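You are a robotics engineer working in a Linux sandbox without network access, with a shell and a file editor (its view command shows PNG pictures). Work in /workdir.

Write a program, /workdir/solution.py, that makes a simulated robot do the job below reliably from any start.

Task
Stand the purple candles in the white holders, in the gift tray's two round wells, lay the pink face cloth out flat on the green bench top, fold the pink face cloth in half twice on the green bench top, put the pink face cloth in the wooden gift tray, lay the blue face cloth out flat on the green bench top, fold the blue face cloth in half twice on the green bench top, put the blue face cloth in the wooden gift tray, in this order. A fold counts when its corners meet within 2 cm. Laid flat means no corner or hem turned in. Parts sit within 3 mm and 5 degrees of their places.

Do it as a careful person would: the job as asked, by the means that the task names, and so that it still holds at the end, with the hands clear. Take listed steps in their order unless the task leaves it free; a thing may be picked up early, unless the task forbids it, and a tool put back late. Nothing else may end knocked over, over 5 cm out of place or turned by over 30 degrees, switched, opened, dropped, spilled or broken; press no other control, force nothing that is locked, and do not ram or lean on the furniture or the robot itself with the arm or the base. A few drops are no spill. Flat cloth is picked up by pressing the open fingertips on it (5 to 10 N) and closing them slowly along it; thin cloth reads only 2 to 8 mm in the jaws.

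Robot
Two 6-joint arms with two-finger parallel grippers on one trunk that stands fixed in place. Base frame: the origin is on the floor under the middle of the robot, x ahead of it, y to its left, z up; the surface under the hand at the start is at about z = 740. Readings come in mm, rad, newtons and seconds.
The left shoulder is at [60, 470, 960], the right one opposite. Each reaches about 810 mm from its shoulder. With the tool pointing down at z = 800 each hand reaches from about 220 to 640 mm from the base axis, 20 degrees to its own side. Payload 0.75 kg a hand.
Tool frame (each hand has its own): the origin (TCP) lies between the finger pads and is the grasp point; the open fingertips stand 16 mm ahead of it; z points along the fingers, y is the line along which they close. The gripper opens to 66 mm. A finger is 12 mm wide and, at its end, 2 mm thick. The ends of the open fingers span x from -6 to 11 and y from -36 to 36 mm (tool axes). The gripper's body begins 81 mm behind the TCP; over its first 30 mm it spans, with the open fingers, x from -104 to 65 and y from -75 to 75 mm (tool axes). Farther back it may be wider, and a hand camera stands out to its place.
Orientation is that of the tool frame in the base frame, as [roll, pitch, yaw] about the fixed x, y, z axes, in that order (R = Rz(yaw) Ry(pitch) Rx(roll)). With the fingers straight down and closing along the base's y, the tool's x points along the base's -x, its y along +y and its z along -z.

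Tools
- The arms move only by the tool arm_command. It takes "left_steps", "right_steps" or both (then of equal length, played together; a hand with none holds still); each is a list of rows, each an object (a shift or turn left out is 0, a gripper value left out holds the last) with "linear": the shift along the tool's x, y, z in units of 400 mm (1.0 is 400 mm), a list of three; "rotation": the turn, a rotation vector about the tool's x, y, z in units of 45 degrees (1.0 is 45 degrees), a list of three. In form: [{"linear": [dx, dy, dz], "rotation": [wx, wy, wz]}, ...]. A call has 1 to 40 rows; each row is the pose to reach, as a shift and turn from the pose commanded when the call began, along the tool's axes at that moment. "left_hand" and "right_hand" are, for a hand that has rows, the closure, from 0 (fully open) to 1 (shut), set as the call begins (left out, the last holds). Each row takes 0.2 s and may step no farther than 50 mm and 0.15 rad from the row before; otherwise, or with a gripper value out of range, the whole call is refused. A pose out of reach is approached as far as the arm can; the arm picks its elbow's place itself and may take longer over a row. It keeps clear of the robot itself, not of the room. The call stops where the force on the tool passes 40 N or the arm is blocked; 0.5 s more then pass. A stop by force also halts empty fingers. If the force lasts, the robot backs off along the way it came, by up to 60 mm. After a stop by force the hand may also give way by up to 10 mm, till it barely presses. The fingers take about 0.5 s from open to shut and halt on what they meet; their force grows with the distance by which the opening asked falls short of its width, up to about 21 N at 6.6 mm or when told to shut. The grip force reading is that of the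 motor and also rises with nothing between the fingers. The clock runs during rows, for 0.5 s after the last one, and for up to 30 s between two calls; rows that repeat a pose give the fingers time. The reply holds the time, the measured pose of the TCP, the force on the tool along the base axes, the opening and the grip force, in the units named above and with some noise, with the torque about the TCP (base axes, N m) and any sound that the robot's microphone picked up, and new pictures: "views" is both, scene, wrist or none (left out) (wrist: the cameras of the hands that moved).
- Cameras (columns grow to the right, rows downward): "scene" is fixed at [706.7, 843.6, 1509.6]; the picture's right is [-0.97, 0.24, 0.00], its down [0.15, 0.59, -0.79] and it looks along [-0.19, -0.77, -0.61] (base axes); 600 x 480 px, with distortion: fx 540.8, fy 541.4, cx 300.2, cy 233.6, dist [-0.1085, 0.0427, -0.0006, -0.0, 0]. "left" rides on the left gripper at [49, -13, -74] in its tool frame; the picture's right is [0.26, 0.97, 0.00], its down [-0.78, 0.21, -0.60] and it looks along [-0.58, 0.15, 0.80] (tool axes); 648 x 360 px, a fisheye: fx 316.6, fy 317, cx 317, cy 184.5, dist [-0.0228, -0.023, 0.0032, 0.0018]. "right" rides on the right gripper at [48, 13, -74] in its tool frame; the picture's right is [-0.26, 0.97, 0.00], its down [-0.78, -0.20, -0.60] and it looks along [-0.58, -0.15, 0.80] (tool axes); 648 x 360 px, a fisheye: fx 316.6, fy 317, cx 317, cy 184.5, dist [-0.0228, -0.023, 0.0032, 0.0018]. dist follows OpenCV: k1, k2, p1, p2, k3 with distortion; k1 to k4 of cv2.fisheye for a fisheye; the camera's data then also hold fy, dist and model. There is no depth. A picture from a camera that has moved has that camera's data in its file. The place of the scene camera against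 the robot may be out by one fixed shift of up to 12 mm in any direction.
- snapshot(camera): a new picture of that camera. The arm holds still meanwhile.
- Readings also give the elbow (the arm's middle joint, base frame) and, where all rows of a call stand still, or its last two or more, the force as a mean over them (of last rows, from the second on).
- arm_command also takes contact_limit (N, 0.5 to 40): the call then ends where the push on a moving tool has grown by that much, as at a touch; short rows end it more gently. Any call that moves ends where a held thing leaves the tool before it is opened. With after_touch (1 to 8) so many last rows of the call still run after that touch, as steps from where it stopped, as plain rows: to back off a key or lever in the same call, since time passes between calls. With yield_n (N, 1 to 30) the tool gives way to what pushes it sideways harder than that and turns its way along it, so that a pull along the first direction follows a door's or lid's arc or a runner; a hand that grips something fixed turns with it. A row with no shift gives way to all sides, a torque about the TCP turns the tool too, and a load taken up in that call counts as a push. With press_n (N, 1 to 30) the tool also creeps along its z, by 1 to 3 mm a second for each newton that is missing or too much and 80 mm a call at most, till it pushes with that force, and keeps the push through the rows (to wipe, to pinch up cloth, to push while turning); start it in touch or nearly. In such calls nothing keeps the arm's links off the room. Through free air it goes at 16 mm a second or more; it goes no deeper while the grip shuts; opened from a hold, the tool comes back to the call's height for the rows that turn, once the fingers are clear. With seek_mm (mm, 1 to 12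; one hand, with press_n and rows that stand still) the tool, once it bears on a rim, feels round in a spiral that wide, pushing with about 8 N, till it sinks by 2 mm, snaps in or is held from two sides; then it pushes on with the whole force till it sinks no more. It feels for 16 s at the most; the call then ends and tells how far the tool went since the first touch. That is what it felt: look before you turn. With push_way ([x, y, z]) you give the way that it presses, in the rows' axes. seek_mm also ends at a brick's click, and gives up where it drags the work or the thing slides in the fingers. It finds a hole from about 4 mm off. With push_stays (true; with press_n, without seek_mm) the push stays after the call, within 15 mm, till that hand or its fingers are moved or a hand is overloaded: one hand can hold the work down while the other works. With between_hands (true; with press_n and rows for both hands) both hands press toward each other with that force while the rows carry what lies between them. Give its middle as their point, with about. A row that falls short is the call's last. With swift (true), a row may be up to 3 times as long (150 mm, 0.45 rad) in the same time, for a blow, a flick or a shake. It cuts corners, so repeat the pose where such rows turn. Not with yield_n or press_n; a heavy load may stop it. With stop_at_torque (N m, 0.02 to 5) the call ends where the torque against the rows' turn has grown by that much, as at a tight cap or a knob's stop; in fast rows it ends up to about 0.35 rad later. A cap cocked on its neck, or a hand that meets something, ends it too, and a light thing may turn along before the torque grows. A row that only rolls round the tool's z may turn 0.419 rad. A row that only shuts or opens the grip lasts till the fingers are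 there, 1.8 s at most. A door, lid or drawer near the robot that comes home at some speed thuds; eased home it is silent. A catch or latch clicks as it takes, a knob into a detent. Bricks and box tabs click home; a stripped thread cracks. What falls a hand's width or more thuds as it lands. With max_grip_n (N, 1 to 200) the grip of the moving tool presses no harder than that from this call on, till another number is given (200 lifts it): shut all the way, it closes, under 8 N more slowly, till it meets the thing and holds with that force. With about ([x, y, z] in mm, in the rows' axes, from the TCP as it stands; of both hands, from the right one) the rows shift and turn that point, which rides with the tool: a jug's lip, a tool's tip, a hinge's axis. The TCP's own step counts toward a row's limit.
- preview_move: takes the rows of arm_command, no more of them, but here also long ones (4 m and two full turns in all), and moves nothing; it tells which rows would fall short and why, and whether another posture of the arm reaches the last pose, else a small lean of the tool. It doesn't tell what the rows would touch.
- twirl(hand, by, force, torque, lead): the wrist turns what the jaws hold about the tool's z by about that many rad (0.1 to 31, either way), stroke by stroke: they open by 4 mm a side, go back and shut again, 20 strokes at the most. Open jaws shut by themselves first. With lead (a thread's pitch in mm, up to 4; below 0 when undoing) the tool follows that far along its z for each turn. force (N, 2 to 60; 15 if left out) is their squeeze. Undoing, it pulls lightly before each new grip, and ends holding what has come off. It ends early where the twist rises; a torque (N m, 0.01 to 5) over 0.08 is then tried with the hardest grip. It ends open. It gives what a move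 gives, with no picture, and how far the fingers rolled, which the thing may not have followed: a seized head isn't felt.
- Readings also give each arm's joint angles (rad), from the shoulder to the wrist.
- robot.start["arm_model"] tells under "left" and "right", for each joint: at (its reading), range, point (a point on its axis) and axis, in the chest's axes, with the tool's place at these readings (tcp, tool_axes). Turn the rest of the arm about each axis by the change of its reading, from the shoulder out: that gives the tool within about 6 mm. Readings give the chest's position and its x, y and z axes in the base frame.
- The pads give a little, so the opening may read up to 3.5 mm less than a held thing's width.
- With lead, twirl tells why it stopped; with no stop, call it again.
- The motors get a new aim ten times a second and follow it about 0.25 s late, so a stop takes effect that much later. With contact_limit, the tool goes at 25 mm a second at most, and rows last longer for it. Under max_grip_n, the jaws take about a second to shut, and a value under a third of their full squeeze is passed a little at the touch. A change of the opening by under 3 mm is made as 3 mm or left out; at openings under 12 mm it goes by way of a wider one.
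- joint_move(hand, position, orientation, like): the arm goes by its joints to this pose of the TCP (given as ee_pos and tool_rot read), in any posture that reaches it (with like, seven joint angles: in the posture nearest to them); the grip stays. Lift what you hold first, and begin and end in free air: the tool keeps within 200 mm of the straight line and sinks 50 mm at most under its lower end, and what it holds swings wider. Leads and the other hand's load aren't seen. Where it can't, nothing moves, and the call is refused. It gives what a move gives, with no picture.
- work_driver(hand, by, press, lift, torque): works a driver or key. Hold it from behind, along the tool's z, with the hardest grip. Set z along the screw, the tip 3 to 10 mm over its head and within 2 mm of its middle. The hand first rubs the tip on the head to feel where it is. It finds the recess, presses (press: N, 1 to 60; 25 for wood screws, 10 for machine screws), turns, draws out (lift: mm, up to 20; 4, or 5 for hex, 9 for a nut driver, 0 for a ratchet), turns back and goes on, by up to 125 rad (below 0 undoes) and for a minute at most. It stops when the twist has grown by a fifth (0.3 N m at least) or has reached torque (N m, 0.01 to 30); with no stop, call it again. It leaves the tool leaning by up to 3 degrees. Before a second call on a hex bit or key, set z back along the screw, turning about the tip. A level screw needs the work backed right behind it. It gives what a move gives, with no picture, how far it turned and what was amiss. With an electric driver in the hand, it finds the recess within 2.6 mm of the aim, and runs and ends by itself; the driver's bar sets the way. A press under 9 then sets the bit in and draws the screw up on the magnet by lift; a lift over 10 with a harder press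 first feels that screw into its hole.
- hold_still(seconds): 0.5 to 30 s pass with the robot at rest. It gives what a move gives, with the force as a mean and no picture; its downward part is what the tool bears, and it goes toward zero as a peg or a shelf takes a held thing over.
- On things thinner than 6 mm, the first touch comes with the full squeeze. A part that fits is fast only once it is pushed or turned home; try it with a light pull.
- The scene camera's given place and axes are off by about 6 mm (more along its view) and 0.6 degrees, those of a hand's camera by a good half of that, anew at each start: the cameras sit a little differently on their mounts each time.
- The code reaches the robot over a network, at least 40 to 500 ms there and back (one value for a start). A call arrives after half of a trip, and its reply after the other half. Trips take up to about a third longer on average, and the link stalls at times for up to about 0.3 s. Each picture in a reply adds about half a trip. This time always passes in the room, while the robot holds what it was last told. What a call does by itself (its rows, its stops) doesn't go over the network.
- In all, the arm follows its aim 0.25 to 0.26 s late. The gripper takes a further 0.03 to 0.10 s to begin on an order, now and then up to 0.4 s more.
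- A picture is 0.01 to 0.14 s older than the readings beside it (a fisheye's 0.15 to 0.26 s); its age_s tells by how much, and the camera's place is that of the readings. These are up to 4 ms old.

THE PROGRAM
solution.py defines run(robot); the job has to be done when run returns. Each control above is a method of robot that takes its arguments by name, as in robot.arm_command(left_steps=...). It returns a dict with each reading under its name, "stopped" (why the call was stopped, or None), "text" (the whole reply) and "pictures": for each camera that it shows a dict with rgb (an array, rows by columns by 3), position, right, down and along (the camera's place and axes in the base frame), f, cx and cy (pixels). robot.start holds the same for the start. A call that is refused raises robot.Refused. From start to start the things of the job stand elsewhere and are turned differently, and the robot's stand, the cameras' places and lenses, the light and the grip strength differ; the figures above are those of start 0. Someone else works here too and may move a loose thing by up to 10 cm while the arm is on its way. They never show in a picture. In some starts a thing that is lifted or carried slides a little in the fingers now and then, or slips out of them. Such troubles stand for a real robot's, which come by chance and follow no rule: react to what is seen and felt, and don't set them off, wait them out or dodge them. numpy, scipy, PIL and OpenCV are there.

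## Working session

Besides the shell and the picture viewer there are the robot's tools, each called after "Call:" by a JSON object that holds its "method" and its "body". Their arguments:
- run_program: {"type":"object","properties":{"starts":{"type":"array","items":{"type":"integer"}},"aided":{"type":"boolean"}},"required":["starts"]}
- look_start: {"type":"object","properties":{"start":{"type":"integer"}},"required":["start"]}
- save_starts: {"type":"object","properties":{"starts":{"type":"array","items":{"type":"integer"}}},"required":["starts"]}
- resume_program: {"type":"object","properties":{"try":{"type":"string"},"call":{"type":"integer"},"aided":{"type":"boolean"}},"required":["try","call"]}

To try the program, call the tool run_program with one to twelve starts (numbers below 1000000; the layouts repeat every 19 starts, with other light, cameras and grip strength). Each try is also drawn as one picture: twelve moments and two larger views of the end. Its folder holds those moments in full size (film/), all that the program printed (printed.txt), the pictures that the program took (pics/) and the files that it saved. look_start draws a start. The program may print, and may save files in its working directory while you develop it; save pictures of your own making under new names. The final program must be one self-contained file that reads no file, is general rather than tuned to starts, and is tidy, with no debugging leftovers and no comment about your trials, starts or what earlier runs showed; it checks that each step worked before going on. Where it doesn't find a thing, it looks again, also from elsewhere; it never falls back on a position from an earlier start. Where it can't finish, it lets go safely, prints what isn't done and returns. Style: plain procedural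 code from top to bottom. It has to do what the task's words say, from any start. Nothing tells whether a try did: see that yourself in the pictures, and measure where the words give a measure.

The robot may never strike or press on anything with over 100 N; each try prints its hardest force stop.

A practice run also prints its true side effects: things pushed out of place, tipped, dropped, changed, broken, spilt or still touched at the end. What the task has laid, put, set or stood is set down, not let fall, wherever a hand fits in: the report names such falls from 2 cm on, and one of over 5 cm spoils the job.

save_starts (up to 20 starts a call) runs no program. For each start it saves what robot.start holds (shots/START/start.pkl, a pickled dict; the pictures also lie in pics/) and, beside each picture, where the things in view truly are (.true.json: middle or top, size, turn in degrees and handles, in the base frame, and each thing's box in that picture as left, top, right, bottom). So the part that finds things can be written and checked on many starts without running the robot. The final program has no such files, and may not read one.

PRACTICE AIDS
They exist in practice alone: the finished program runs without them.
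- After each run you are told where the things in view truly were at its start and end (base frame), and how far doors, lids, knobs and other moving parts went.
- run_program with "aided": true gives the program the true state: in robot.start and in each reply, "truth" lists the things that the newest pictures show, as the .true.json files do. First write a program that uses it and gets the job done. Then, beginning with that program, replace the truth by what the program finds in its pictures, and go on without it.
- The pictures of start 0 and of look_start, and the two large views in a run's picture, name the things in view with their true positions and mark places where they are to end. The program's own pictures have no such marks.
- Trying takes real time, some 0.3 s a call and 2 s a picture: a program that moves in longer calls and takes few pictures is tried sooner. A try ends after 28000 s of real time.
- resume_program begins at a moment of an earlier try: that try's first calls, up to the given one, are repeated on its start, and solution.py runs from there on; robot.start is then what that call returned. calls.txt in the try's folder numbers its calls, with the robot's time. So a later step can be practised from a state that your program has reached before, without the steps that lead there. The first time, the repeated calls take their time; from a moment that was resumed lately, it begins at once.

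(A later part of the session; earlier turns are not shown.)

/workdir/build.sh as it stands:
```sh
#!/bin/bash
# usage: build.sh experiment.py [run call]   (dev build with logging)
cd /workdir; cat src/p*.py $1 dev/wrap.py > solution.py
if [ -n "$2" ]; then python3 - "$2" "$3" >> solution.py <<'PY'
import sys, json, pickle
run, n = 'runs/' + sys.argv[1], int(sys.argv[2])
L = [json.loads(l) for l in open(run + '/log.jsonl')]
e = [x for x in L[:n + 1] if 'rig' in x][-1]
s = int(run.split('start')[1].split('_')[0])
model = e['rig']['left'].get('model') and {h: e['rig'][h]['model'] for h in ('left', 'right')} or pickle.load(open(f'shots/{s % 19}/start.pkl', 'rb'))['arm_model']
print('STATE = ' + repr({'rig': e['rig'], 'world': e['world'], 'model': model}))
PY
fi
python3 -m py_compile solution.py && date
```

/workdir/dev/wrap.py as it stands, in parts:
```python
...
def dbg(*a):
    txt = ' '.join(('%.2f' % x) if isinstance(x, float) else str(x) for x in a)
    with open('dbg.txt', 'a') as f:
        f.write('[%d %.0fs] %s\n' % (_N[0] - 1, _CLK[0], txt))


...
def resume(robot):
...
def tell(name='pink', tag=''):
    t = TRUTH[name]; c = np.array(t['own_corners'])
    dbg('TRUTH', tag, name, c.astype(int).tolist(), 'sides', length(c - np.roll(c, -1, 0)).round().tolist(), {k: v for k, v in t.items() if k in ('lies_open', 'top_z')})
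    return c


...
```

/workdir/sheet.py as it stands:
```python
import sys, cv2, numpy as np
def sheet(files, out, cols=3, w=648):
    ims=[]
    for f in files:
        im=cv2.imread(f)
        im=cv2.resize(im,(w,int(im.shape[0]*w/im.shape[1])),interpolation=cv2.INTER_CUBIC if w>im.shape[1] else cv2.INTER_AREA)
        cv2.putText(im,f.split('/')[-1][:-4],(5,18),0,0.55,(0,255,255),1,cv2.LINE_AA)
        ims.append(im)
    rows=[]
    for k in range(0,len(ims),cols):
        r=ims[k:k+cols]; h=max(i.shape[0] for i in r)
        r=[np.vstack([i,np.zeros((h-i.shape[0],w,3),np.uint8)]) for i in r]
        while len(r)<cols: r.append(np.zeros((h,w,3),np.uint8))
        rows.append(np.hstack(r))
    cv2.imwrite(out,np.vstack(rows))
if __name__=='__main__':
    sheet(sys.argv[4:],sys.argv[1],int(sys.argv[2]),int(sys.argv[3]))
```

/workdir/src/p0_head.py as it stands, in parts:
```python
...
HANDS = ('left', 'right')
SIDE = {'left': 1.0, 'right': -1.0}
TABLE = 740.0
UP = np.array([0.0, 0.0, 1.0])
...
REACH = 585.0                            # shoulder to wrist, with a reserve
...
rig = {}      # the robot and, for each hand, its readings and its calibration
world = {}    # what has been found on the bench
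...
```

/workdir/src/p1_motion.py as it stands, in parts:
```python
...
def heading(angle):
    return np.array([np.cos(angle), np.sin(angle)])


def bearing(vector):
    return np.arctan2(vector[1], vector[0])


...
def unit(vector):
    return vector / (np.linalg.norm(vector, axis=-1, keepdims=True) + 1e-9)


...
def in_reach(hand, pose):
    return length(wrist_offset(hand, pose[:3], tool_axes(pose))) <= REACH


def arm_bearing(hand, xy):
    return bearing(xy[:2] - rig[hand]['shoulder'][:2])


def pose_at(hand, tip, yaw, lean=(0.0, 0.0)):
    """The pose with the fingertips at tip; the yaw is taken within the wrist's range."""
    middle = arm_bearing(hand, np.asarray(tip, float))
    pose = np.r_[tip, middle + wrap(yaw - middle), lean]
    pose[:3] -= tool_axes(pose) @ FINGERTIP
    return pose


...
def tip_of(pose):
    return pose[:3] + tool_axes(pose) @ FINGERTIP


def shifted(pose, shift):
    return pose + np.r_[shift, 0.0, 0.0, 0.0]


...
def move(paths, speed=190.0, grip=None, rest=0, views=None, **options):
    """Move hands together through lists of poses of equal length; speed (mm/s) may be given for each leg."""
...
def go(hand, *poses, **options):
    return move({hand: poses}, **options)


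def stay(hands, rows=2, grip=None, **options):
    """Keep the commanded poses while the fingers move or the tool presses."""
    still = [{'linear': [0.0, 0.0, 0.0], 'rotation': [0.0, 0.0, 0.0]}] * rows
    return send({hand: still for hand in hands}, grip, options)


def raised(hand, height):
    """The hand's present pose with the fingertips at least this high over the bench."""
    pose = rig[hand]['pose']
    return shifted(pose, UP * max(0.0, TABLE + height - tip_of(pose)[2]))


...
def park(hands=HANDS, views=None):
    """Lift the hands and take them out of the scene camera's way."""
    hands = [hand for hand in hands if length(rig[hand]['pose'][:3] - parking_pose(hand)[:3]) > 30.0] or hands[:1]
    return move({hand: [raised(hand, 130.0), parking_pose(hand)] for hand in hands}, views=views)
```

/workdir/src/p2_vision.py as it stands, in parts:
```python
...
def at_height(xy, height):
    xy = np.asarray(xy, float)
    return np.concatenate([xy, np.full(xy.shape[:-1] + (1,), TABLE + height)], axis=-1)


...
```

View /workdir/view/a.png

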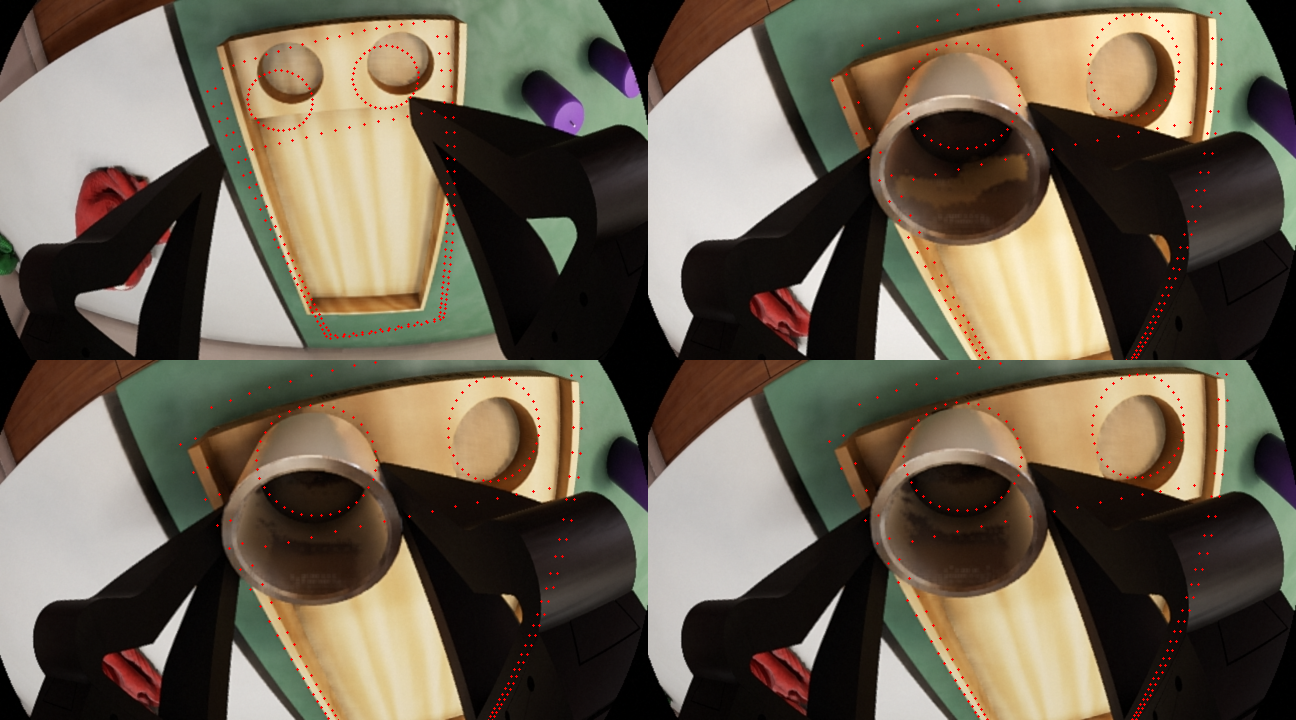

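```bash
cd /workdir; ls runs/008_start0/n*; ls runs/011_start3/n* | tail -32 | tr '\n' ' '; grep -n "TRUTH" runs/008_start0/dbg.txt | cut -c1-200; for r in 2 3 10 13; do grep -E "seated|TRUTH" runs/011_start$r/dbg.txt | cut -c1-190 | sed -n 4,12p; done
```

```text
runs/008_start0/n000_scene.png
runs/008_start0/n002_scene.png
runs/008_start0/n003_left.png
runs/008_start0/n005_left.png
runs/008_start0/n007_left.png
runs/008_start0/n008_left.png
runs/008_start0/n009_left.png
runs/008_start0/n009_scene.png
runs/008_start0/n010_left.png
runs/008_start0/n010_scene.png
runs/008_start0/n011_right.png
runs/008_start0/n013_left.png
runs/008_start0/n013_scene.png
runs/008_start0/n015_left.png
runs/008_start0/n016_scene.png
runs/011_start3/n086_right.png runs/011_start3/n089_right.png runs/011_start3/n090_scene.png runs/011_start3/n092_left.png runs/011_start3/n096_left.png runs/011_start3/n102_left.png runs/011_start3/n103_scene.png runs/011_start3/n105_right.png runs/011_start3/n109_right.png runs/011_start3/n112_right.png runs/011_start3/n113_right.png runs/011_start3/n115_right.png runs/011_start3/n118_right.png runs/011_start3/n119_scene.png runs/011_start3/n124_left.png runs/011_start3/n124_scene.png runs/011_start3/n127_scene.png runs/011_start3/n132_left.png runs/011_start3/n132_scene.png runs/011_start3/n135_scene.png runs/011_start3/n140_left.png runs/011_start3/n140_scene.png runs/011_start3/n143_scene.png runs/011_start3/n148_left.png runs/011_start3/n148_scene.png runs/011_start3/n151_scene.png runs/011_start3/n156_left.png runs/011_start3/n156_scene.png runs/011_start3/n159_scene.png runs/011_start3/n164_left.png runs/011_start3/n164_scene.png runs/011_start3/n167_scene.png 1:[2 193s] TRUTH  pink [[355, 360, 743], [314, 243, 743], [354, 227, 757], [446, 385, 743]] sides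 [124.0, 45.0, 183.0, 94.0] {'top_z': 797.0, 'lies_open': 0.44}
4:[9 207s] TRUTH  pink [[343, 379, 743], [314, 243, 743], [463, 166, 743], [438, 375, 840]] sides [139.0, 168.0, 232.0, 136.0] {'top_z': 851.0, 'lies_open': 0.52}
5:[10 210s] TRUTH  pink [[387, 345, 932], [416, 260, 811], [415, 226, 931], [402, 277, 1150]] sides [151.0, 125.0, 225.0, 229.0] {'top_z': 1161.0, 'lies_open': 0.16}
7:[13 226s] TRUTH  pink [[351, 233, 743], [332, 52, 743], [346, 138, 751], [383, 374, 753]] sides [182.0, 87.0, 239.0, 145.0] {'top_z': 766.0, 'lies_open': 0.61}
8:[15 233s] TRUTH  pink [[351, 233, 743], [332, 52, 743], [346, 138, 751], [377, 380, 775]] sides [182.0, 87.0, 245.0, 153.0] {'top_z': 775.0, 'lies_open': 0.61}
9:[16 235s] TRUTH  pink [[351, 233, 743], [332, 52, 743], [346, 138, 751], [377, 380, 775]] sides [182.0, 87.0, 245.0, 153.0] {'top_z': 775.0, 'lies_open': 0.61}
[122 222s] seated candle 48 [ 0.8  2.  -0. ] [-0.1 -0.5 -2.9]
[123 225s] TRUTH  pink [[428, 440, 743], [383, 326, 743], [424, 343, 773], [509, 442, 743]] sides [123.0, 54.0, 134.0, 81.0] {'top_z': 791.0, 'lies_open': 0.39}
[128 241s] TRUTH hang 3 pink [[343, 121, 898], [400, 88, 774], [400, 42, 893], [392, 76, 1118]] sides [140.0, 128.0, 228.0, 230.0] {'top_z': 1128.0, 'lies_open': 0.16}
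[131 250s] TRUTH laid pink [[377, 185, 743], [349, -8, 750], [523, 122, 743], [396, 344, 743]] sides [195.0, 217.0, 256.0, 160.0] {'top_z': 767.0, 'lies_open': 0.77}
[136 262s] TRUTH hang 1 pink [[403, 56, 908], [376, 78, 1130], [378, -12, 906], [376, 106, 768]] sides [225.0, 241.0, 182.0, 151.0] {'top_z': 1130.0, 'lies_open': 0.15}
[139 271s] TRUTH laid pink [[221, 159, 735], [384, 352, 756], [352, 107, 748], [413, -3, 750]] sides [253.0, 247.0, 126.0, 252.0] {'top_z': 770.0, 'lies_open': 0.72}
[144 288s] TRUTH hang 3 pink [[377, -5, 905], [372, 56, 775], [356, 156, 907], [379, 74, 1123]] sides [144.0, 166.0, 232.0, 232.0] {'top_z': 1123.0, 'lies_open': 0.16}
[147 298s] TRUTH laid pink [[270, 129, 745], [394, 13, 760], [440, 177, 743], [383, 355, 753]] sides [170.0, 171.0, 187.0, 253.0] {'top_z': 783.0, 'lies_open': 0.51}
[152 311s] TRUTH hang 1 pink [[344, 32, 896], [382, 73, 1129], [408, 108, 890], [429, 49, 776]] sides [240.0, 243.0, 130.0, 148.0] {'top_z': 1129.0, 'lies_open': 0.15}
[118 216s] seated candle 46 [ 1.7  2.8 -0. ] [ 2.  -0.5 -2.3]
[119 219s] TRUTH  pink [[334, 362, 743], [309, 246, 743], [345, 257, 759], [432, 378, 743]] sides [119.0, 41.0, 150.0, 99.0] {'top_z': 798.0, 'lies_open': 0.43}
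[124 231s] TRUTH hang 3 pink [[317, 74, 893], [386, 87, 776], [388, 17, 910], [385, 73, 1116]] sides [136.0, 151.0, 213.0, 233.0] {'top_z': 1126.0, 'lies_open': 0.15}
[127 241s] TRUTH laid pink [[345, 172, 743], [370, 32, 745], [500, 135, 753], [389, 347, 743]] sides [142.0, 166.0, 240.0, 180.0] {'top_z': 774.0, 'lies_open': 0.65}
[132 258s] TRUTH hang 1 pink [[365, 23, 964], [344, 22, 1114], [375, 45, 872], [353, 103, 813]] sides [151.0, 245.0, 86.0, 171.0] {'top_z': 1127.0, 'lies_open': 0.16}
[135 268s] TRUTH laid pink [[236, 212, 742], [307, 343, 745], [352, 98, 749], [370, 60, 751]] sides [149.0, 249.0, 42.0, 203.0] {'top_z': 763.0, 'lies_open': 0.56}
[140 280s] TRUTH hang 3 pink [[339, 104, 900], [429, 56, 768], [341, 64, 892], [384, 74, 1125]] sides [167.0, 152.0, 237.0, 231.0] {'top_z': 1125.0, 'lies_open': 0.17}
[143 291s] TRUTH laid pink [[312, 144, 743], [487, 41, 746], [332, 155, 743], [375, 345, 747]] sides [203.0, 192.0, 195.0, 211.0] {'top_z': 776.0, 'lies_open': 0.48}
[148 303s] TRUTH hang 1 pink [[346, 96, 878], [389, 72, 1119], [359, 173, 886], [410, 6, 755]] sides [246.0, 256.0, 218.0, 165.0] {'top_z': 1119.0, 'lies_open': 0.18}
[125 230s] seated candle 52 [ 1.5  2.2 -0. ] [-1.7 -1.5 -3.5]
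[126 233s] TRUTH  pink [[397, 430, 743], [354, 312, 743], [409, 326, 773], [492, 419, 743]] sides [126.0, 64.0, 128.0, 96.0] {'top_z': 791.0, 'lies_open': 0.4}
[131 245s] TRUTH hang 3 pink [[354, 66, 888], [401, 91, 785], [403, 32, 907], [388, 64, 1115]] sides [116.0, 136.0, 211.0, 230.0] {'top_z': 1127.0, 'lies_open': 0.15}
[134 254s] TRUTH laid pink [[310, 142, 743], [411, 22, 750], [490, 121, 749], [392, 347, 743]] sides [157.0, 127.0, 246.0, 221.0] {'top_z': 784.0, 'lies_open': 0.62}
[139 266s] TRUTH hang 1 pink [[361, 13, 895], [386, 65, 1120], [451, 69, 885], [396, 94, 764]] sides [232.0, 244.0, 135.0, 158.0] {'top_z': 1120.0, 'lies_open': 0.16}
[142 276s] TRUTH laid pink [[362, 250, 743], [370, 344, 765], [426, 97, 766], [380, 2, 748]] sides [97.0, 253.0, 107.0, 249.0] {'top_z': 768.0, 'lies_open': 0.45}
[147 289s] TRUTH hang 3 pink [[389, 54, 881], [375, 41, 771], [366, 121, 910], [385, 62, 1113]] sides [112.0, 161.0, 212.0, 232.0] {'top_z': 1124.0, 'lies_open': 0.14}
[150 299s] TRUTH laid pink [[479, 198, 770], [419, 20, 747], [257, 136, 743], [384, 354, 752]] sides [189.0, 199.0, 252.0, 184.0] {'top_z': 776.0, 'lies_open': 0.61}
[155 311s] TRUTH hang 1 pink [[378, 20, 867], [386, 63, 1110], [365, 107, 933], [415, 79, 798]] sides [247.0, 184.0, 147.0, 98.0] {'top_z': 1125.0, 'lies_open': 0.16}
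[96 166s] seated candle 43 [ 0.7  1.6 -0. ] [ 0.   0.6 -3.7]
[97 168s] TRUTH  pink [[393, 386, 743], [358, 266, 743], [466, 160, 743], [492, 406, 743]] sides [125.0, 151.0, 247.0, 101.0] {'top_z': 797.0, 'lies_open': 0.53}
[102 180s] TRUTH hang 2 pink [[374, 50, 763], [351, 50, 874], [375, 67, 1113], [416, 139, 893]] sides [113.0, 241.0, 235.0, 163.0] {'top_z': 1119.0, 'lies_open': 0.12}
[105 189s] TRUTH laid pink [[421, 5, 747], [342, 136, 748], [407, 341, 746], [424, 179, 746]] sides [153.0, 215.0, 163.0, 174.0] {'top_z': 774.0, 'lies_open': 0.56}
[110 201s] TRUTH hang 0 pink [[374, 72, 1126], [415, 63, 882], [409, 41, 769], [375, 127, 886]] sides [248.0, 115.0, 149.0, 246.0] {'top_z': 1126.0, 'lies_open': 0.13}
[113 210s] TRUTH laid pink [[381, 348, 744], [449, 137, 755], [391, -9, 743], [368, 188, 743]] sides [222.0, 158.0, 198.0, 161.0] {'top_z': 771.0, 'lies_open': 0.51}
[118 222s] TRUTH hang 2 pink [[379, 115, 769], [382, 110, 884], [377, 70, 1123], [429, 34, 893]] sides [115.0, 242.0, 239.0, 156.0] {'top_z': 1123.0, 'lies_open': 0.13}
[121 232s] TRUTH laid pink [[303, -2, 743], [433, 176, 743], [404, 343, 765], [473, 108, 743]] sides [220.0, 171.0, 246.0, 202.0] {'top_z': 769.0, 'lies_open': 0.53}
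[126 244s] TRUTH hang 0 pink [[376, 69, 1114], [397, 56, 886], [393, 46, 775], [387, 132, 902]] sides [229.0, 112.0, 153.0, 221.0] {'top_z': 1124.0, 'lies_open': 0.15}
```

```bash
cd /workdir; python3 sheet.py view/a.png 2 780 runs/011_start2/n131_scene.png runs/011_start2/n128_scene.png runs/008_start0/n005_left.png runs/008_start0/n015_left.png runs/011_start2/n128_left.png runs/011_start10/n131_left.png; sed -n 120,135p runs/011_start2/calls.txt | cut -c1-150
```

```text
120 218.3 s arm_command
121 220.1 s arm_command
122 221.6 s arm_command
123 224.6 s arm_command
124 227.4 s arm_command
125 228.7 s arm_command
126 230.4 s arm_command
127 236.6 s arm_command
128 241.3 s arm_command
129 246.3 s arm_command
130 247.6 s arm_command
131 250.3 s arm_command
132 253.9 s arm_command
133 255.2 s arm_command
134 257.0 s arm_command
135 258.5 s arm_command
```

View /workdir/view/a.png

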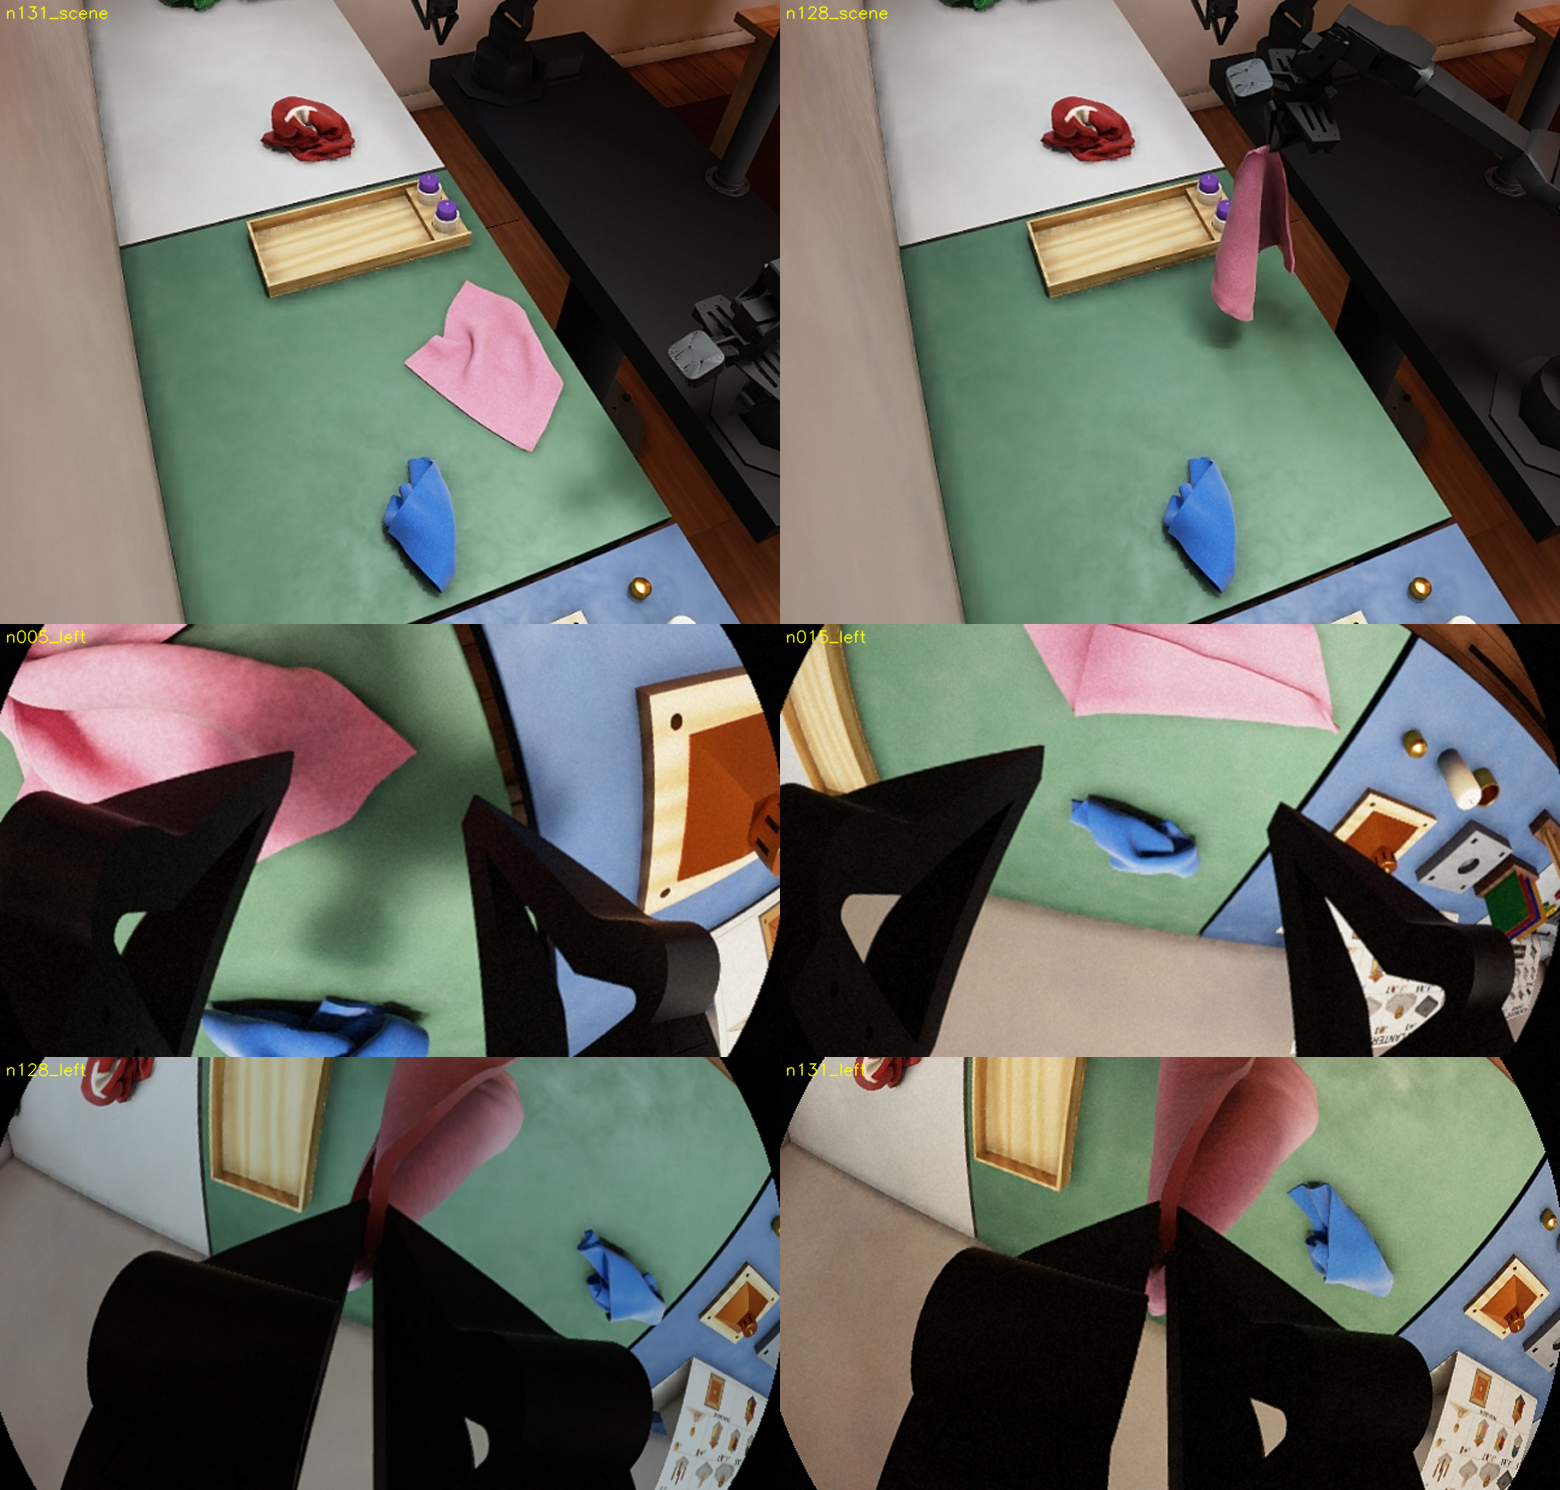

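```bash
cd /workdir; python3 - <<'EOF'
import json
L=[json.loads(l) for l in open('runs/011_start2/log.jsonl')]
for t in L[131]['truth']:
    if 'cloth' in t['name']: print(t)
print(L[131]['world'], L[131]['rig']['left']['shift'], L[131]['rig']['right']['shift'], L[131]['rig']['scene_shift'])
EOF
cat > dev/c0.py <<'EOF'
def pinch_pose(hand, xy, yaw, least=0.0):
    """The tool leans only about the closing line."""
    for lean in np.arange(least, 0.9, 0.04):
        pose = pose_at(hand, at_height(xy, 0.0), yaw, lean * heading(yaw))
        if in_reach(hand, pose):
            return pose
    dbg('NO REACH', hand, xy, yaw)
    return pose


def pinch(grasps, opening=40.0, depth=0.0, least=0.0):
    poses = {h: pinch_pose(h, xy, yaw, least) for h, (xy, yaw) in grasps.items()}
    dbg('pinch', poses)
    up = lambda z: {h: [shifted(p, UP * z)] for h, p in poses.items()}
    move({h: [raised(h, 110.0), shifted(p, UP * 100.0)] for h, p in poses.items()}, grip=opening)
    move(up(35.0), rest=1, views='wrist')
    r = move({h: [shifted(p, UP * 12.0), shifted(p, UP * -depth)] for h, p in poses.items()}, speed=[100.0, 40.0], rest=1, views='wrist')
    for h in poses: dbg('pressed', h, tip_of(rig[h]['pose']), grasps[h][0], r[h + '_wrist_force'])
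    r = stay(list(poses), 3, grip=0.0, views='wrist')
    for h in poses: dbg('closed', h, tip_of(rig[h]['pose']), r[h + '_wrist_force'], rig[h]['width'])
    return poses


def reach(hand, tip, yaw, lean=(0.0, 0.0)):
    tip = np.asarray(tip, float)
    outward = heading(arm_bearing(hand, tip))
    for angle in np.arange(0.0, 1.2, 0.035):
        pose = pose_at(hand, tip, yaw, lean + angle * outward)
        if in_reach(hand, pose):
            return pose
    dbg('NO REACH', hand, tip)
    return pose


def both(x, y, z, s, lean=0.25):
    return {h: reach(h, [x, y + SIDE[h] * s / 2, TABLE + z], -SIDE[h] * np.pi / 2, np.array([0.0, -SIDE[h] * lean])) for h in HANDS}


def through(*stations, **k):
    return move({h: [s[h] for s in stations] for h in stations[0]}, **k)


def truth_xy(name):
    return np.array(TRUTH[name]['own_corners'])[:, :2] + world.get('off', 0.0)
EOF
cat dev/c0.py > dev/x.py; cat >> dev/x.py <<'EOF'
def run(robot):
    resume(robot)
    park(views='scene'); tell()
    c = truth_xy('pink')
    y0 = world['tray'][1] + 285 - 45
    r, l = c[1], c[2]
    h = unit(l - r); n = np.array([-h[1], h[0]])
    pinch({'left': (l - 15 * h + 10 * n, bearing(-h)), 'right': (r + 15 * h + 10 * n, bearing(h))}, least=0.25)
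    move({k: [raised(k, 200.0)] for k in HANDS}, views='scene'); tell(tag='up')
    through(both(450, y0, 290, 215), rest=2, views='both'); tell(tag='hang')
    through(both(610, y0, 280, 222), rest=2, views='both'); tell(tag='far')
    through(both(470, y0, 160, 222), views='scene', speed=150.0); tell(tag='half')
    through(both(340, y0, 40, 222), both(300, y0, 6, 222), speed=150.0, rest=1, views='both'); tell(tag='down')
    stay(HANDS, 2, grip=40.0)
    move({k: [raised(k, 60.0)] for k in HANDS}, views='both', rest=1); tell(tag='let go')
    park(views='scene'); tell(tag='laid')
EOF
./build.sh dev/x.py 011_start2 131
```

```text
{'name': 'pink face cloth', 'centre': [377.0, 168.0, 748.0], 'corners': [[294.0, 254.0, 748.0], [349.0, -8.0, 750.0], [523.0, 122.0, 743.0], [396.0, 344.0, 743.0]], 'top_z': 767.0, 'own_corners': [[377.0, 185.0, 743.0], [349.0, -8.0, 750.0], [523.0, 122.0, 743.0], [396.0, 344.0, 743.0]], 'lies_open': 0.77}
{'name': 'blue face cloth', 'centre': [601.0, 400.0, 767.0], 'corners': [[551.0, 301.0, 746.0], [583.0, 296.0, 747.0], [616.0, 495.0, 765.0], [594.0, 484.0, 757.0]], 'top_z': 809.0, 'own_corners': [[591.0, 471.0, 743.0], [598.0, 367.0, 743.0], [560.0, 294.0, 743.0], [654.0, 396.0, 772.0]], 'lies_open': 0.2}
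{'filled': ['candle', 'candle'], 'bench': [[255.55325890264314, -335.0588427446183], [957.5532589026432, 516.9411572553817]], 'tray': [500.84221117634945, -191.84005563647546, -0.017375872053385394], 'tray_rise': 0.9235824173494239, 'parts': [['candle', [318.55325890264317, 25.94115725538171]]]} [2.8002153387706805, -3.4913292444723805, 5.577166300664034] [-2.37826152684279, 2.340464458596691, 0.44187232797417864] [17.55325890264313, 6.94115725538169, 0.8925587252921321]
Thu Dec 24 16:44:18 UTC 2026
```

Call:
{"method": "resume_program", "body": {"try": "011_start2", "call": 131, "aided": true}}

```text
start 2: the program ran to its end; ended at 284 s after 14 calls; force stops 0; side effects: none; picture: runs/012_start2/film.png
truly, at the start (base frame, mm): white votive holder middle [308.0, 42.0, 764.0], turned 18.0 degrees; purple votive candle middle [405.0, 85.0, 774.0], turned -106.0 degrees; white votive holder middle [488.0, 143.0, 764.0], turned 86.0 degrees; purple votive candle middle [314.0, 142.0, 774.0], turned -60.0 degrees; pink face cloth middle [415.0, 354.0, 757.0], its own corners [[428.0, 440.0, 743.0], [383.0, 326.0, 743.0], [424.0, 343.0, 773.0], [509.0, 442.0, 743.0]], 39% lying open; green bench top top [599.0, 95.0, 740.0], turned -90.0 degrees; wooden gift tray top [526.0, -190.0, 745.0], turned -90.0 degrees; blue face cloth middle [601.0, 400.0, 767.0], its own corners [[591.0, 471.0, 743.0], [598.0, 367.0, 743.0], [560.0, 294.0, 743.0], [654.0, 396.0, 772.0]], 20% lying open; wooden gift tray middle [494.0, -190.0, 757.0], turned -90.0 degrees
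truly, at the end (base frame, mm): white votive holder middle [334.0, -228.0, 769.0], turned -46.0 degrees; purple votive candle middle [335.0, -229.0, 785.0], turned -170.0 degrees; white votive holder middle [333.0, -144.0, 769.0], turned 6.0 degrees; purple votive candle middle [333.0, -145.0, 785.0], turned -126.0 degrees; pink face cloth middle [410.0, 60.0, 743.0], its own corners [[545.0, -62.0, 743.0], [287.0, -75.0, 746.0], [280.0, 182.0, 752.0], [530.0, 192.0, 750.0]], 100% lying open; green bench top top [599.0, 95.0, 740.0], turned -90.0 degrees; wooden gift tray top [530.0, -188.0, 745.0], turned -90.0 degrees; blue face cloth middle [601.0, 400.0, 767.0], its own corners [[591.0, 471.0, 743.0], [598.0, 367.0, 743.0], [560.0, 294.0, 743.0], [654.0, 396.0, 772.0]], 20% lying open; lantern knob middle [359.0, 590.0, 754.0], turned 90.0 degrees; cream pillar candle middle [359.0, 665.0, 778.0], turned -90.0 degrees; red t-shirt middle [505.0, -538.0, 771.0], its own corners (two of the hem, then the upper outer ends) [[434.0, -540.0, 741.0], [496.0, -539.0, 742.0], [534.0, -634.0, 741.0], [447.0, -458.0, 746.0]], the middle of its top edge [588.0, -536.0, 743.0], 19% lying open; lantern roof middle [519.0, 655.0, 776.0], turned -90.0 degrees; wooden gift tray middle [498.0, -188.0, 757.0], turned -90.0 degrees
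real 95 s
```

```bash
cd /workdir; R=$(ls -d runs/* | tail -1); echo $R; cut -c1-220 $R/dbg.txt; python3 sheet.py view/a.png 4 480 $R/n*_scene.png
```

```text
runs/012_start2
[2 253s] TRUTH  pink [[377, 185, 743], [349, -8, 750], [523, 122, 743], [396, 344, 743]] sides [195.0, 217.0, 256.0, 160.0] {'top_z': 767.0, 'lies_open': 0.77}
[2 253s] pinch {'left': array([505.8, 121.7, 756.2,  -2.5,  -0.2,  -0.1]), 'right': array([354.2,   8.4, 756.2,   0.6,   0.2,   0.1])}
[5 262s] pressed left [507.2 119.8 747.7] [505. 121.] [-1.6, 2.5, 10.6]
[5 262s] pressed right [358.1  11.5 743.7] [355.   9.] [-6.0, -10.7, 6.4]
[6 263s] closed left [507.7 120.  747.7] [-6.2, 4.6, 9.7] 3.80
[6 263s] closed right [359.8  13.5 744.2] [-1.3, -0.8, 5.6] 2.50
[7 266s] TRUTH up pink [[406, 71, 743], [346, 7, 944], [516, 129, 930], [507, 208, 743]] sides [219.0, 210.0, 203.0, 170.0] {'top_z': 944.0, 'lies_open': 0.39}
[8 269s] TRUTH hang pink [[469, -73, 790], [449, -72, 1045], [446, 173, 1021], [464, 172, 787]] sides [256.0, 246.0, 235.0, 245.0] {'top_z': 1045.0, 'lies_open': 0.09}
[9 271s] TRUTH far pink [[630, -50, 773], [599, -75, 1026], [606, 173, 1016], [633, 185, 790]] sides [256.0, 248.0, 228.0, 236.0] {'top_z': 1031.0, 'lies_open': 0.1}
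[10 274s] TRUTH half pink [[598, -63, 743], [467, -76, 913], [465, 175, 898], [570, 190, 750]] sides [215.0, 251.0, 182.0, 255.0] {'top_z': 913.0, 'lies_open': 0.51}
[11 276s] TRUTH down pink [[545, -62, 743], [306, -75, 762], [303, 179, 751], [529, 192, 750]] sides [240.0, 254.0, 226.0, 255.0] {'top_z': 762.0, 'lies_open': 0.94}
[13 279s] TRUTH let go pink [[545, -62, 743], [287, -75, 746], [280, 182, 752], [530, 192, 750]] sides [258.0, 257.0, 250.0, 255.0] {'top_z': 752.0, 'lies_open': 1.0}
[14 284s] TRUTH laid pink [[545, -62, 743], [287, -75, 746], [280, 182, 752], [530, 192, 750]] sides [258.0, 257.0, 250.0, 255.0] {'top_z': 752.0, 'lies_open': 1.0}
```

View /workdir/view/a.png

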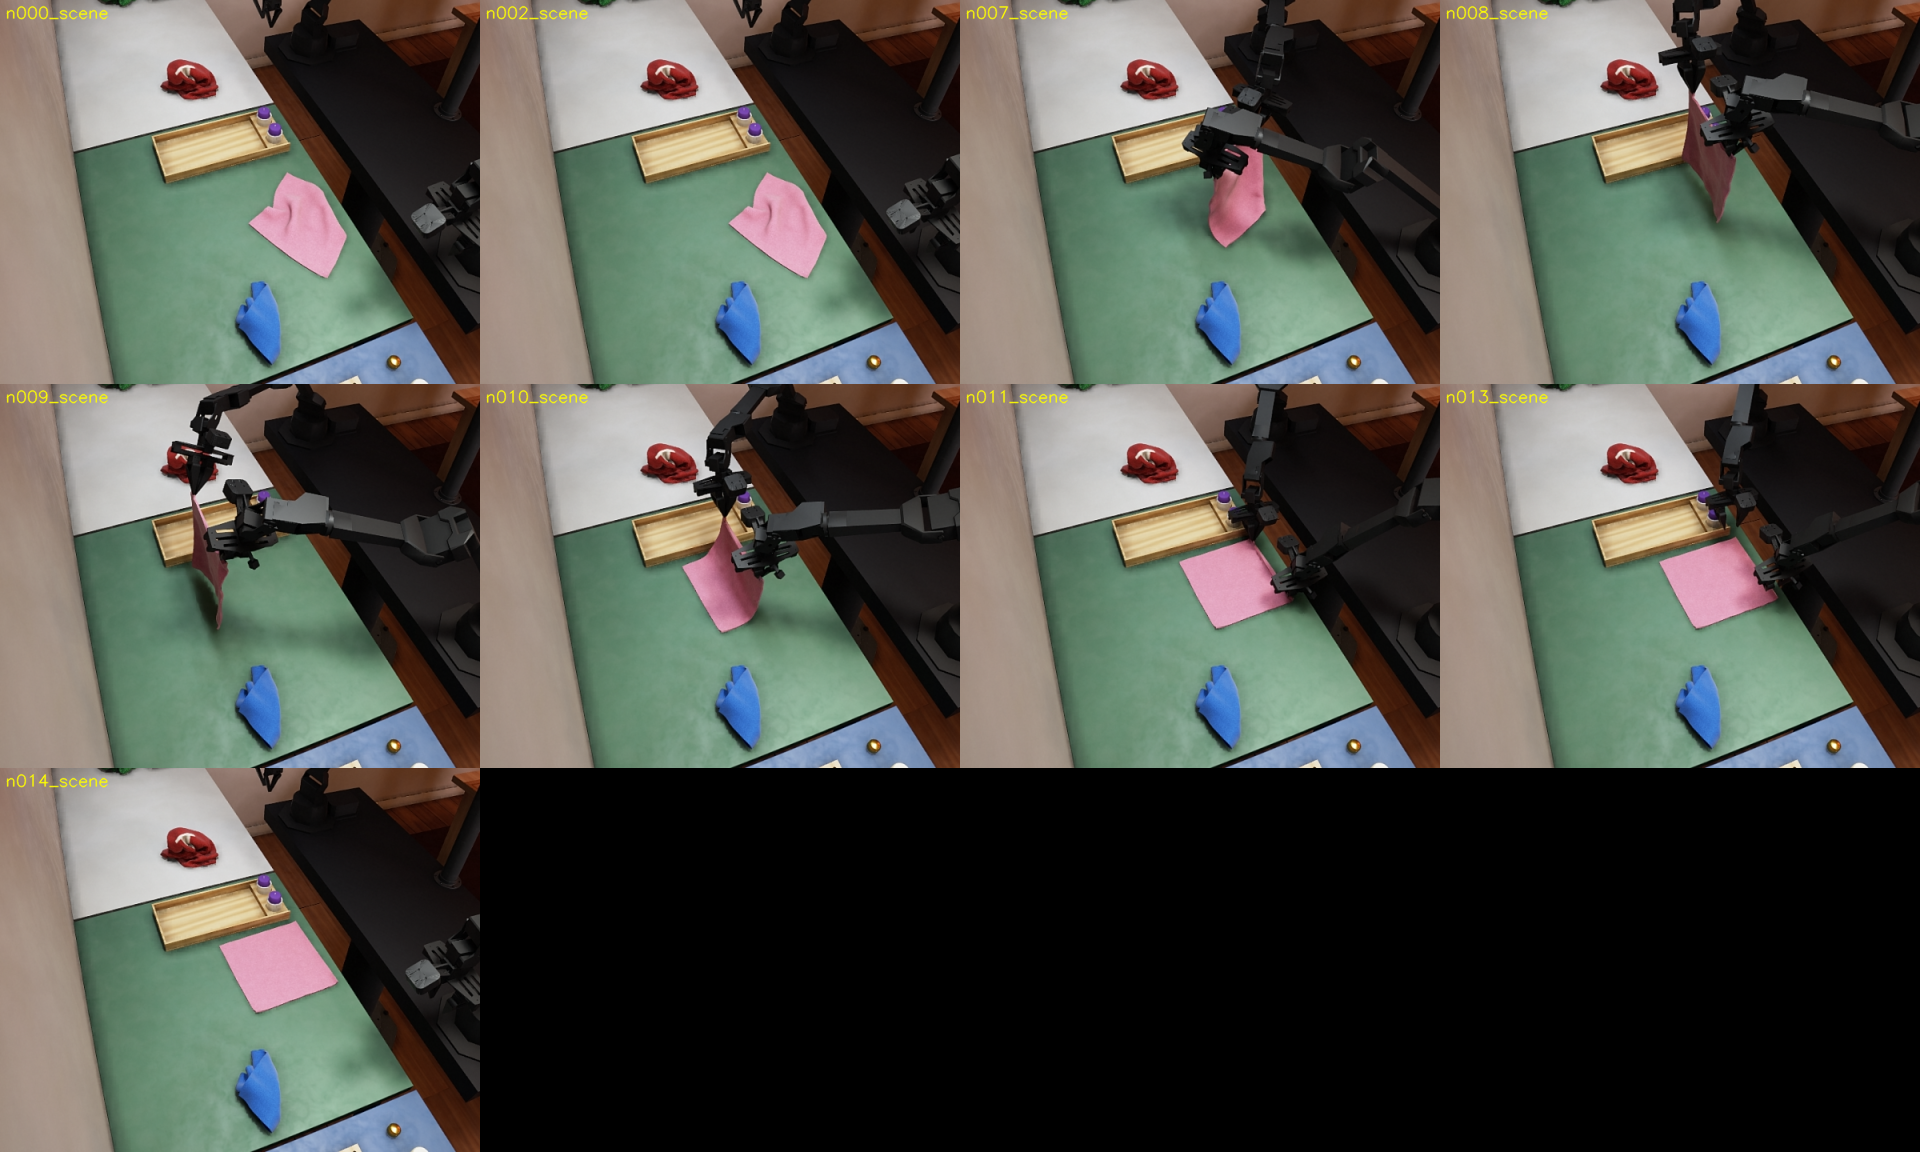

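```bash
cd /workdir; tail -2 runs/012_start2/calls.txt; cat dev/c0.py > dev/x.py; cat >> dev/x.py <<'EOF'
def run(robot):
    resume(robot)
    park(views='scene'); tell()
    c = truth_xy('pink')
    fr, nr, nl, fl = c
    h = unit(fl - fr); n = np.array([-h[1], h[0]])
    g = {'left': fl - 17 * h + 10 * n, 'right': fr + 17 * h + 10 * n}
    h2 = unit(nl - nr); n2 = np.array([-h2[1], h2[0]])
    t = {'left': nl - 17 * h2 - 15 * n2, 'right': nr + 17 * h2 - 15 * n2}
    poses = pinch({'left': (g['left'], bearing(-h)), 'right': (g['right'], bearing(h))}, least=0.2)
    def at(k, z):
        return {a: pose_at(a, at_height(g[a] + k * (t[a] - g[a]), z), poses[a][3], poses[a][4:] * (1 - k) + k * 0.2 * heading(poses[a][3])) for a in HANDS}
    through(at(0.04, 35), at(0.22, 80), at(0.5, 100), speed=120.0, views='both'); tell(tag='apex')
    through(at(0.78, 80), at(0.95, 40), speed=120.0, rest=1, views='both'); tell(tag='near')
    through(at(1.0, 16), speed=60.0, rest=1, views='both'); tell(tag='down')
    stay(HANDS, 2, grip=40.0)
    move({k: [raised(k, 60.0)] for k in HANDS}, views='both', rest=1); tell(tag='let go')
    park(views='scene'); tell(tag='fold 1')
    c = truth_xy('pink')
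    a, b = (c[2] + c[3]) / 2, (c[0] + c[1]) / 2
    h = unit(a - b); n = np.array([h[1], -h[0]])
    g2, t2 = a + 55 * n - 10 * h, b + 55 * n + 15 * h
    p = pinch({'left': (g2, bearing(n))}, opening=44.0, depth=-3.0)['left']
    at2 = lambda k, z: reach('left', at_height(g2 + k * (t2 - g2), z), p[3])
    go('left', at2(0.04, 35), at2(0.22, 80), at2(0.5, 100), speed=120.0, views='both'); tell(tag='apex')
    go('left', at2(0.78, 85), at2(0.95, 50), speed=120.0, rest=1, views='both'); tell(tag='near')
    go('left', at2(1.0, 26), speed=60.0, rest=1, views='both'); tell(tag='down')
    stay(['left'], 2, grip=44.0)
    go('left', raised('left', 70.0), views='both', rest=1); tell(tag='let go')
    park(views='scene'); tell(tag='fold 2')
EOF
./build.sh dev/x.py 012_start2 14
```

```text
144 279.3 s arm_command
145 283.8 s arm_command
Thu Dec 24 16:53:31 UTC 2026
```

Call:
{"method": "resume_program", "body": {"try": "012_start2", "call": 145, "aided": true}}

```text
start 2: the program ran to its end; ended at 333 s after 22 calls; force stops 0; side effects: none; picture: runs/013_start2/film.png
truly, at the start (base frame, mm): white votive holder middle [308.0, 42.0, 764.0], turned 18.0 degrees; purple votive candle middle [405.0, 85.0, 774.0], turned -106.0 degrees; white votive holder middle [488.0, 143.0, 764.0], turned 86.0 degrees; purple votive candle middle [314.0, 142.0, 774.0], turned -60.0 degrees; pink face cloth middle [415.0, 354.0, 757.0], its own corners [[428.0, 440.0, 743.0], [383.0, 326.0, 743.0], [424.0, 343.0, 773.0], [509.0, 442.0, 743.0]], 39% lying open; green bench top top [599.0, 95.0, 740.0], turned -90.0 degrees; wooden gift tray top [526.0, -190.0, 745.0], turned -90.0 degrees; blue face cloth middle [601.0, 400.0, 767.0], its own corners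 [[591.0, 471.0, 743.0], [598.0, 367.0, 743.0], [560.0, 294.0, 743.0], [654.0, 396.0, 772.0]], 20% lying open; wooden gift tray middle [494.0, -190.0, 757.0], turned -90.0 degrees
truly, at the end (base frame, mm): white votive holder middle [334.0, -228.0, 769.0], turned -46.0 degrees; purple votive candle middle [335.0, -229.0, 785.0], turned -170.0 degrees; white votive holder middle [333.0, -144.0, 769.0], turned 6.0 degrees; purple votive candle middle [333.0, -145.0, 785.0], turned -126.0 degrees; pink face cloth middle [376.0, 59.0, 754.0], its own corners [[486.0, 74.0, 743.0], [308.0, -55.0, 747.0], [284.0, 68.0, 748.0], [416.0, 28.0, 764.0]], 44% lying open; green bench top top [599.0, 95.0, 740.0], turned -90.0 degrees; wooden gift tray top [530.0, -188.0, 745.0], turned -90.0 degrees; blue face cloth middle [601.0, 400.0, 767.0], its own corners [[591.0, 471.0, 743.0], [598.0, 367.0, 743.0], [560.0, 294.0, 743.0], [654.0, 396.0, 772.0]], 20% lying open; lantern knob middle [359.0, 590.0, 754.0], turned 90.0 degrees; cream pillar candle middle [359.0, 665.0, 778.0], turned -90.0 degrees; red t-shirt middle [505.0, -538.0, 771.0], its own corners (two of the hem, then the upper outer ends) [[434.0, -540.0, 741.0], [496.0, -539.0, 742.0], [534.0, -634.0, 741.0], [447.0, -458.0, 746.0]], the middle of its top edge [588.0, -536.0, 743.0], 19% lying open; wooden gift tray middle [498.0, -188.0, 757.0], turned -90.0 degrees; lantern roof middle [519.0, 655.0, 776.0], turned -90.0 degrees
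real 131 s
```

```bash
cd /workdir; R=$(ls -d runs/* | tail -1); echo $R; cut -c1-220 $R/dbg.txt; python3 sheet.py view/a.png 4 480 $R/n*_scene.png
```

```text
runs/013_start2
[2 286s] TRUTH  pink [[545, -62, 743], [287, -75, 746], [280, 182, 752], [530, 192, 750]] sides [258.0, 257.0, 250.0, 255.0] {'top_z': 752.0, 'lies_open': 1.0}
[2 286s] pinch {'left': array([521. , 174.7, 756.3,  -1.5,   0. ,  -0.2]), 'right': array([534.3, -50.3, 755.6,   1.6,  -0. ,   0.5])}
[5 294s] pressed left [522.6 171.9 747.6] [521.  174.4] [-11.9, 8.8, 13.8]
[5 294s] pressed right [537.  -43.5 745.1] [534.  -45.6] [-11.2, -8.6, 5.0]
[6 296s] closed left [521.8 167.4 747.5] [-12.4, 6.8, 11.7] 4.20
[6 296s] closed right [537.7 -42.2 745.3] [-1.6, -0.9, 3.8] 0.00
[7 299s] TRUTH apex pink [[542, 15, 743], [311, -71, 747], [295, 186, 751], [404, 189, 832]] sides [247.0, 258.0, 136.0, 239.0] {'top_z': 842.0, 'lies_open': 0.71}
[8 301s] TRUTH near pink [[493, 42, 743], [312, -71, 747], [292, 186, 751], [305, 180, 787]] sides [213.0, 258.0, 39.0, 237.0] {'top_z': 797.0, 'lies_open': 0.57}
[9 303s] TRUTH down pink [[486, 44, 743], [313, -70, 747], [286, 185, 745], [292, 179, 760]] sides [207.0, 256.0, 17.0, 237.0] {'top_z': 776.0, 'lies_open': 0.55}
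[11 307s] TRUTH let go pink [[487, 46, 743], [313, -70, 747], [285, 186, 747], [273, 175, 772]] sides [209.0, 258.0, 30.0, 252.0] {'top_z': 775.0, 'lies_open': 0.56}
[12 311s] TRUTH fold 1 pink [[487, 46, 743], [313, -70, 747], [285, 186, 747], [273, 175, 772]] sides [209.0, 258.0, 30.0, 252.0] {'top_z': 775.0, 'lies_open': 0.56}
[12 311s] pinch {'left': array([333.4, 202.9, 756. ,   0.6,   0. ,   0. ])}
[15 318s] pressed left [332.2 199.9 748.9] [330.9 201.3] [-4.1, 3.6, 18.1]
[16 320s] closed left [334.4 197.6 749.3] [-3.2, 1.3, 13.2] 1.80
[17 322s] TRUTH apex pink [[480, 66, 743], [307, -55, 747], [274, 201, 749], [392, 77, 807]] sides [211.0, 258.0, 181.0, 109.0] {'top_z': 839.0, 'lies_open': 0.53}
[18 324s] TRUTH near pink [[485, 69, 743], [307, -55, 747], [280, 76, 747], [418, 27, 767]] sides [217.0, 134.0, 148.0, 83.0] {'top_z': 793.0, 'lies_open': 0.43}
[19 326s] TRUTH down pink [[489, 72, 743], [307, -55, 747], [286, 63, 748], [420, 23, 757]] sides [222.0, 120.0, 140.0, 86.0] {'top_z': 781.0, 'lies_open': 0.42}
[21 329s] TRUTH let go pink [[486, 74, 743], [308, -55, 747], [284, 68, 748], [417, 28, 764]] sides [220.0, 125.0, 140.0, 86.0] {'top_z': 786.0, 'lies_open': 0.44}
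[22 333s] TRUTH fold 2 pink [[486, 74, 743], [308, -55, 747], [284, 68, 748], [416, 28, 764]] sides [220.0, 125.0, 139.0, 86.0] {'top_z': 786.0, 'lies_open': 0.44}
```

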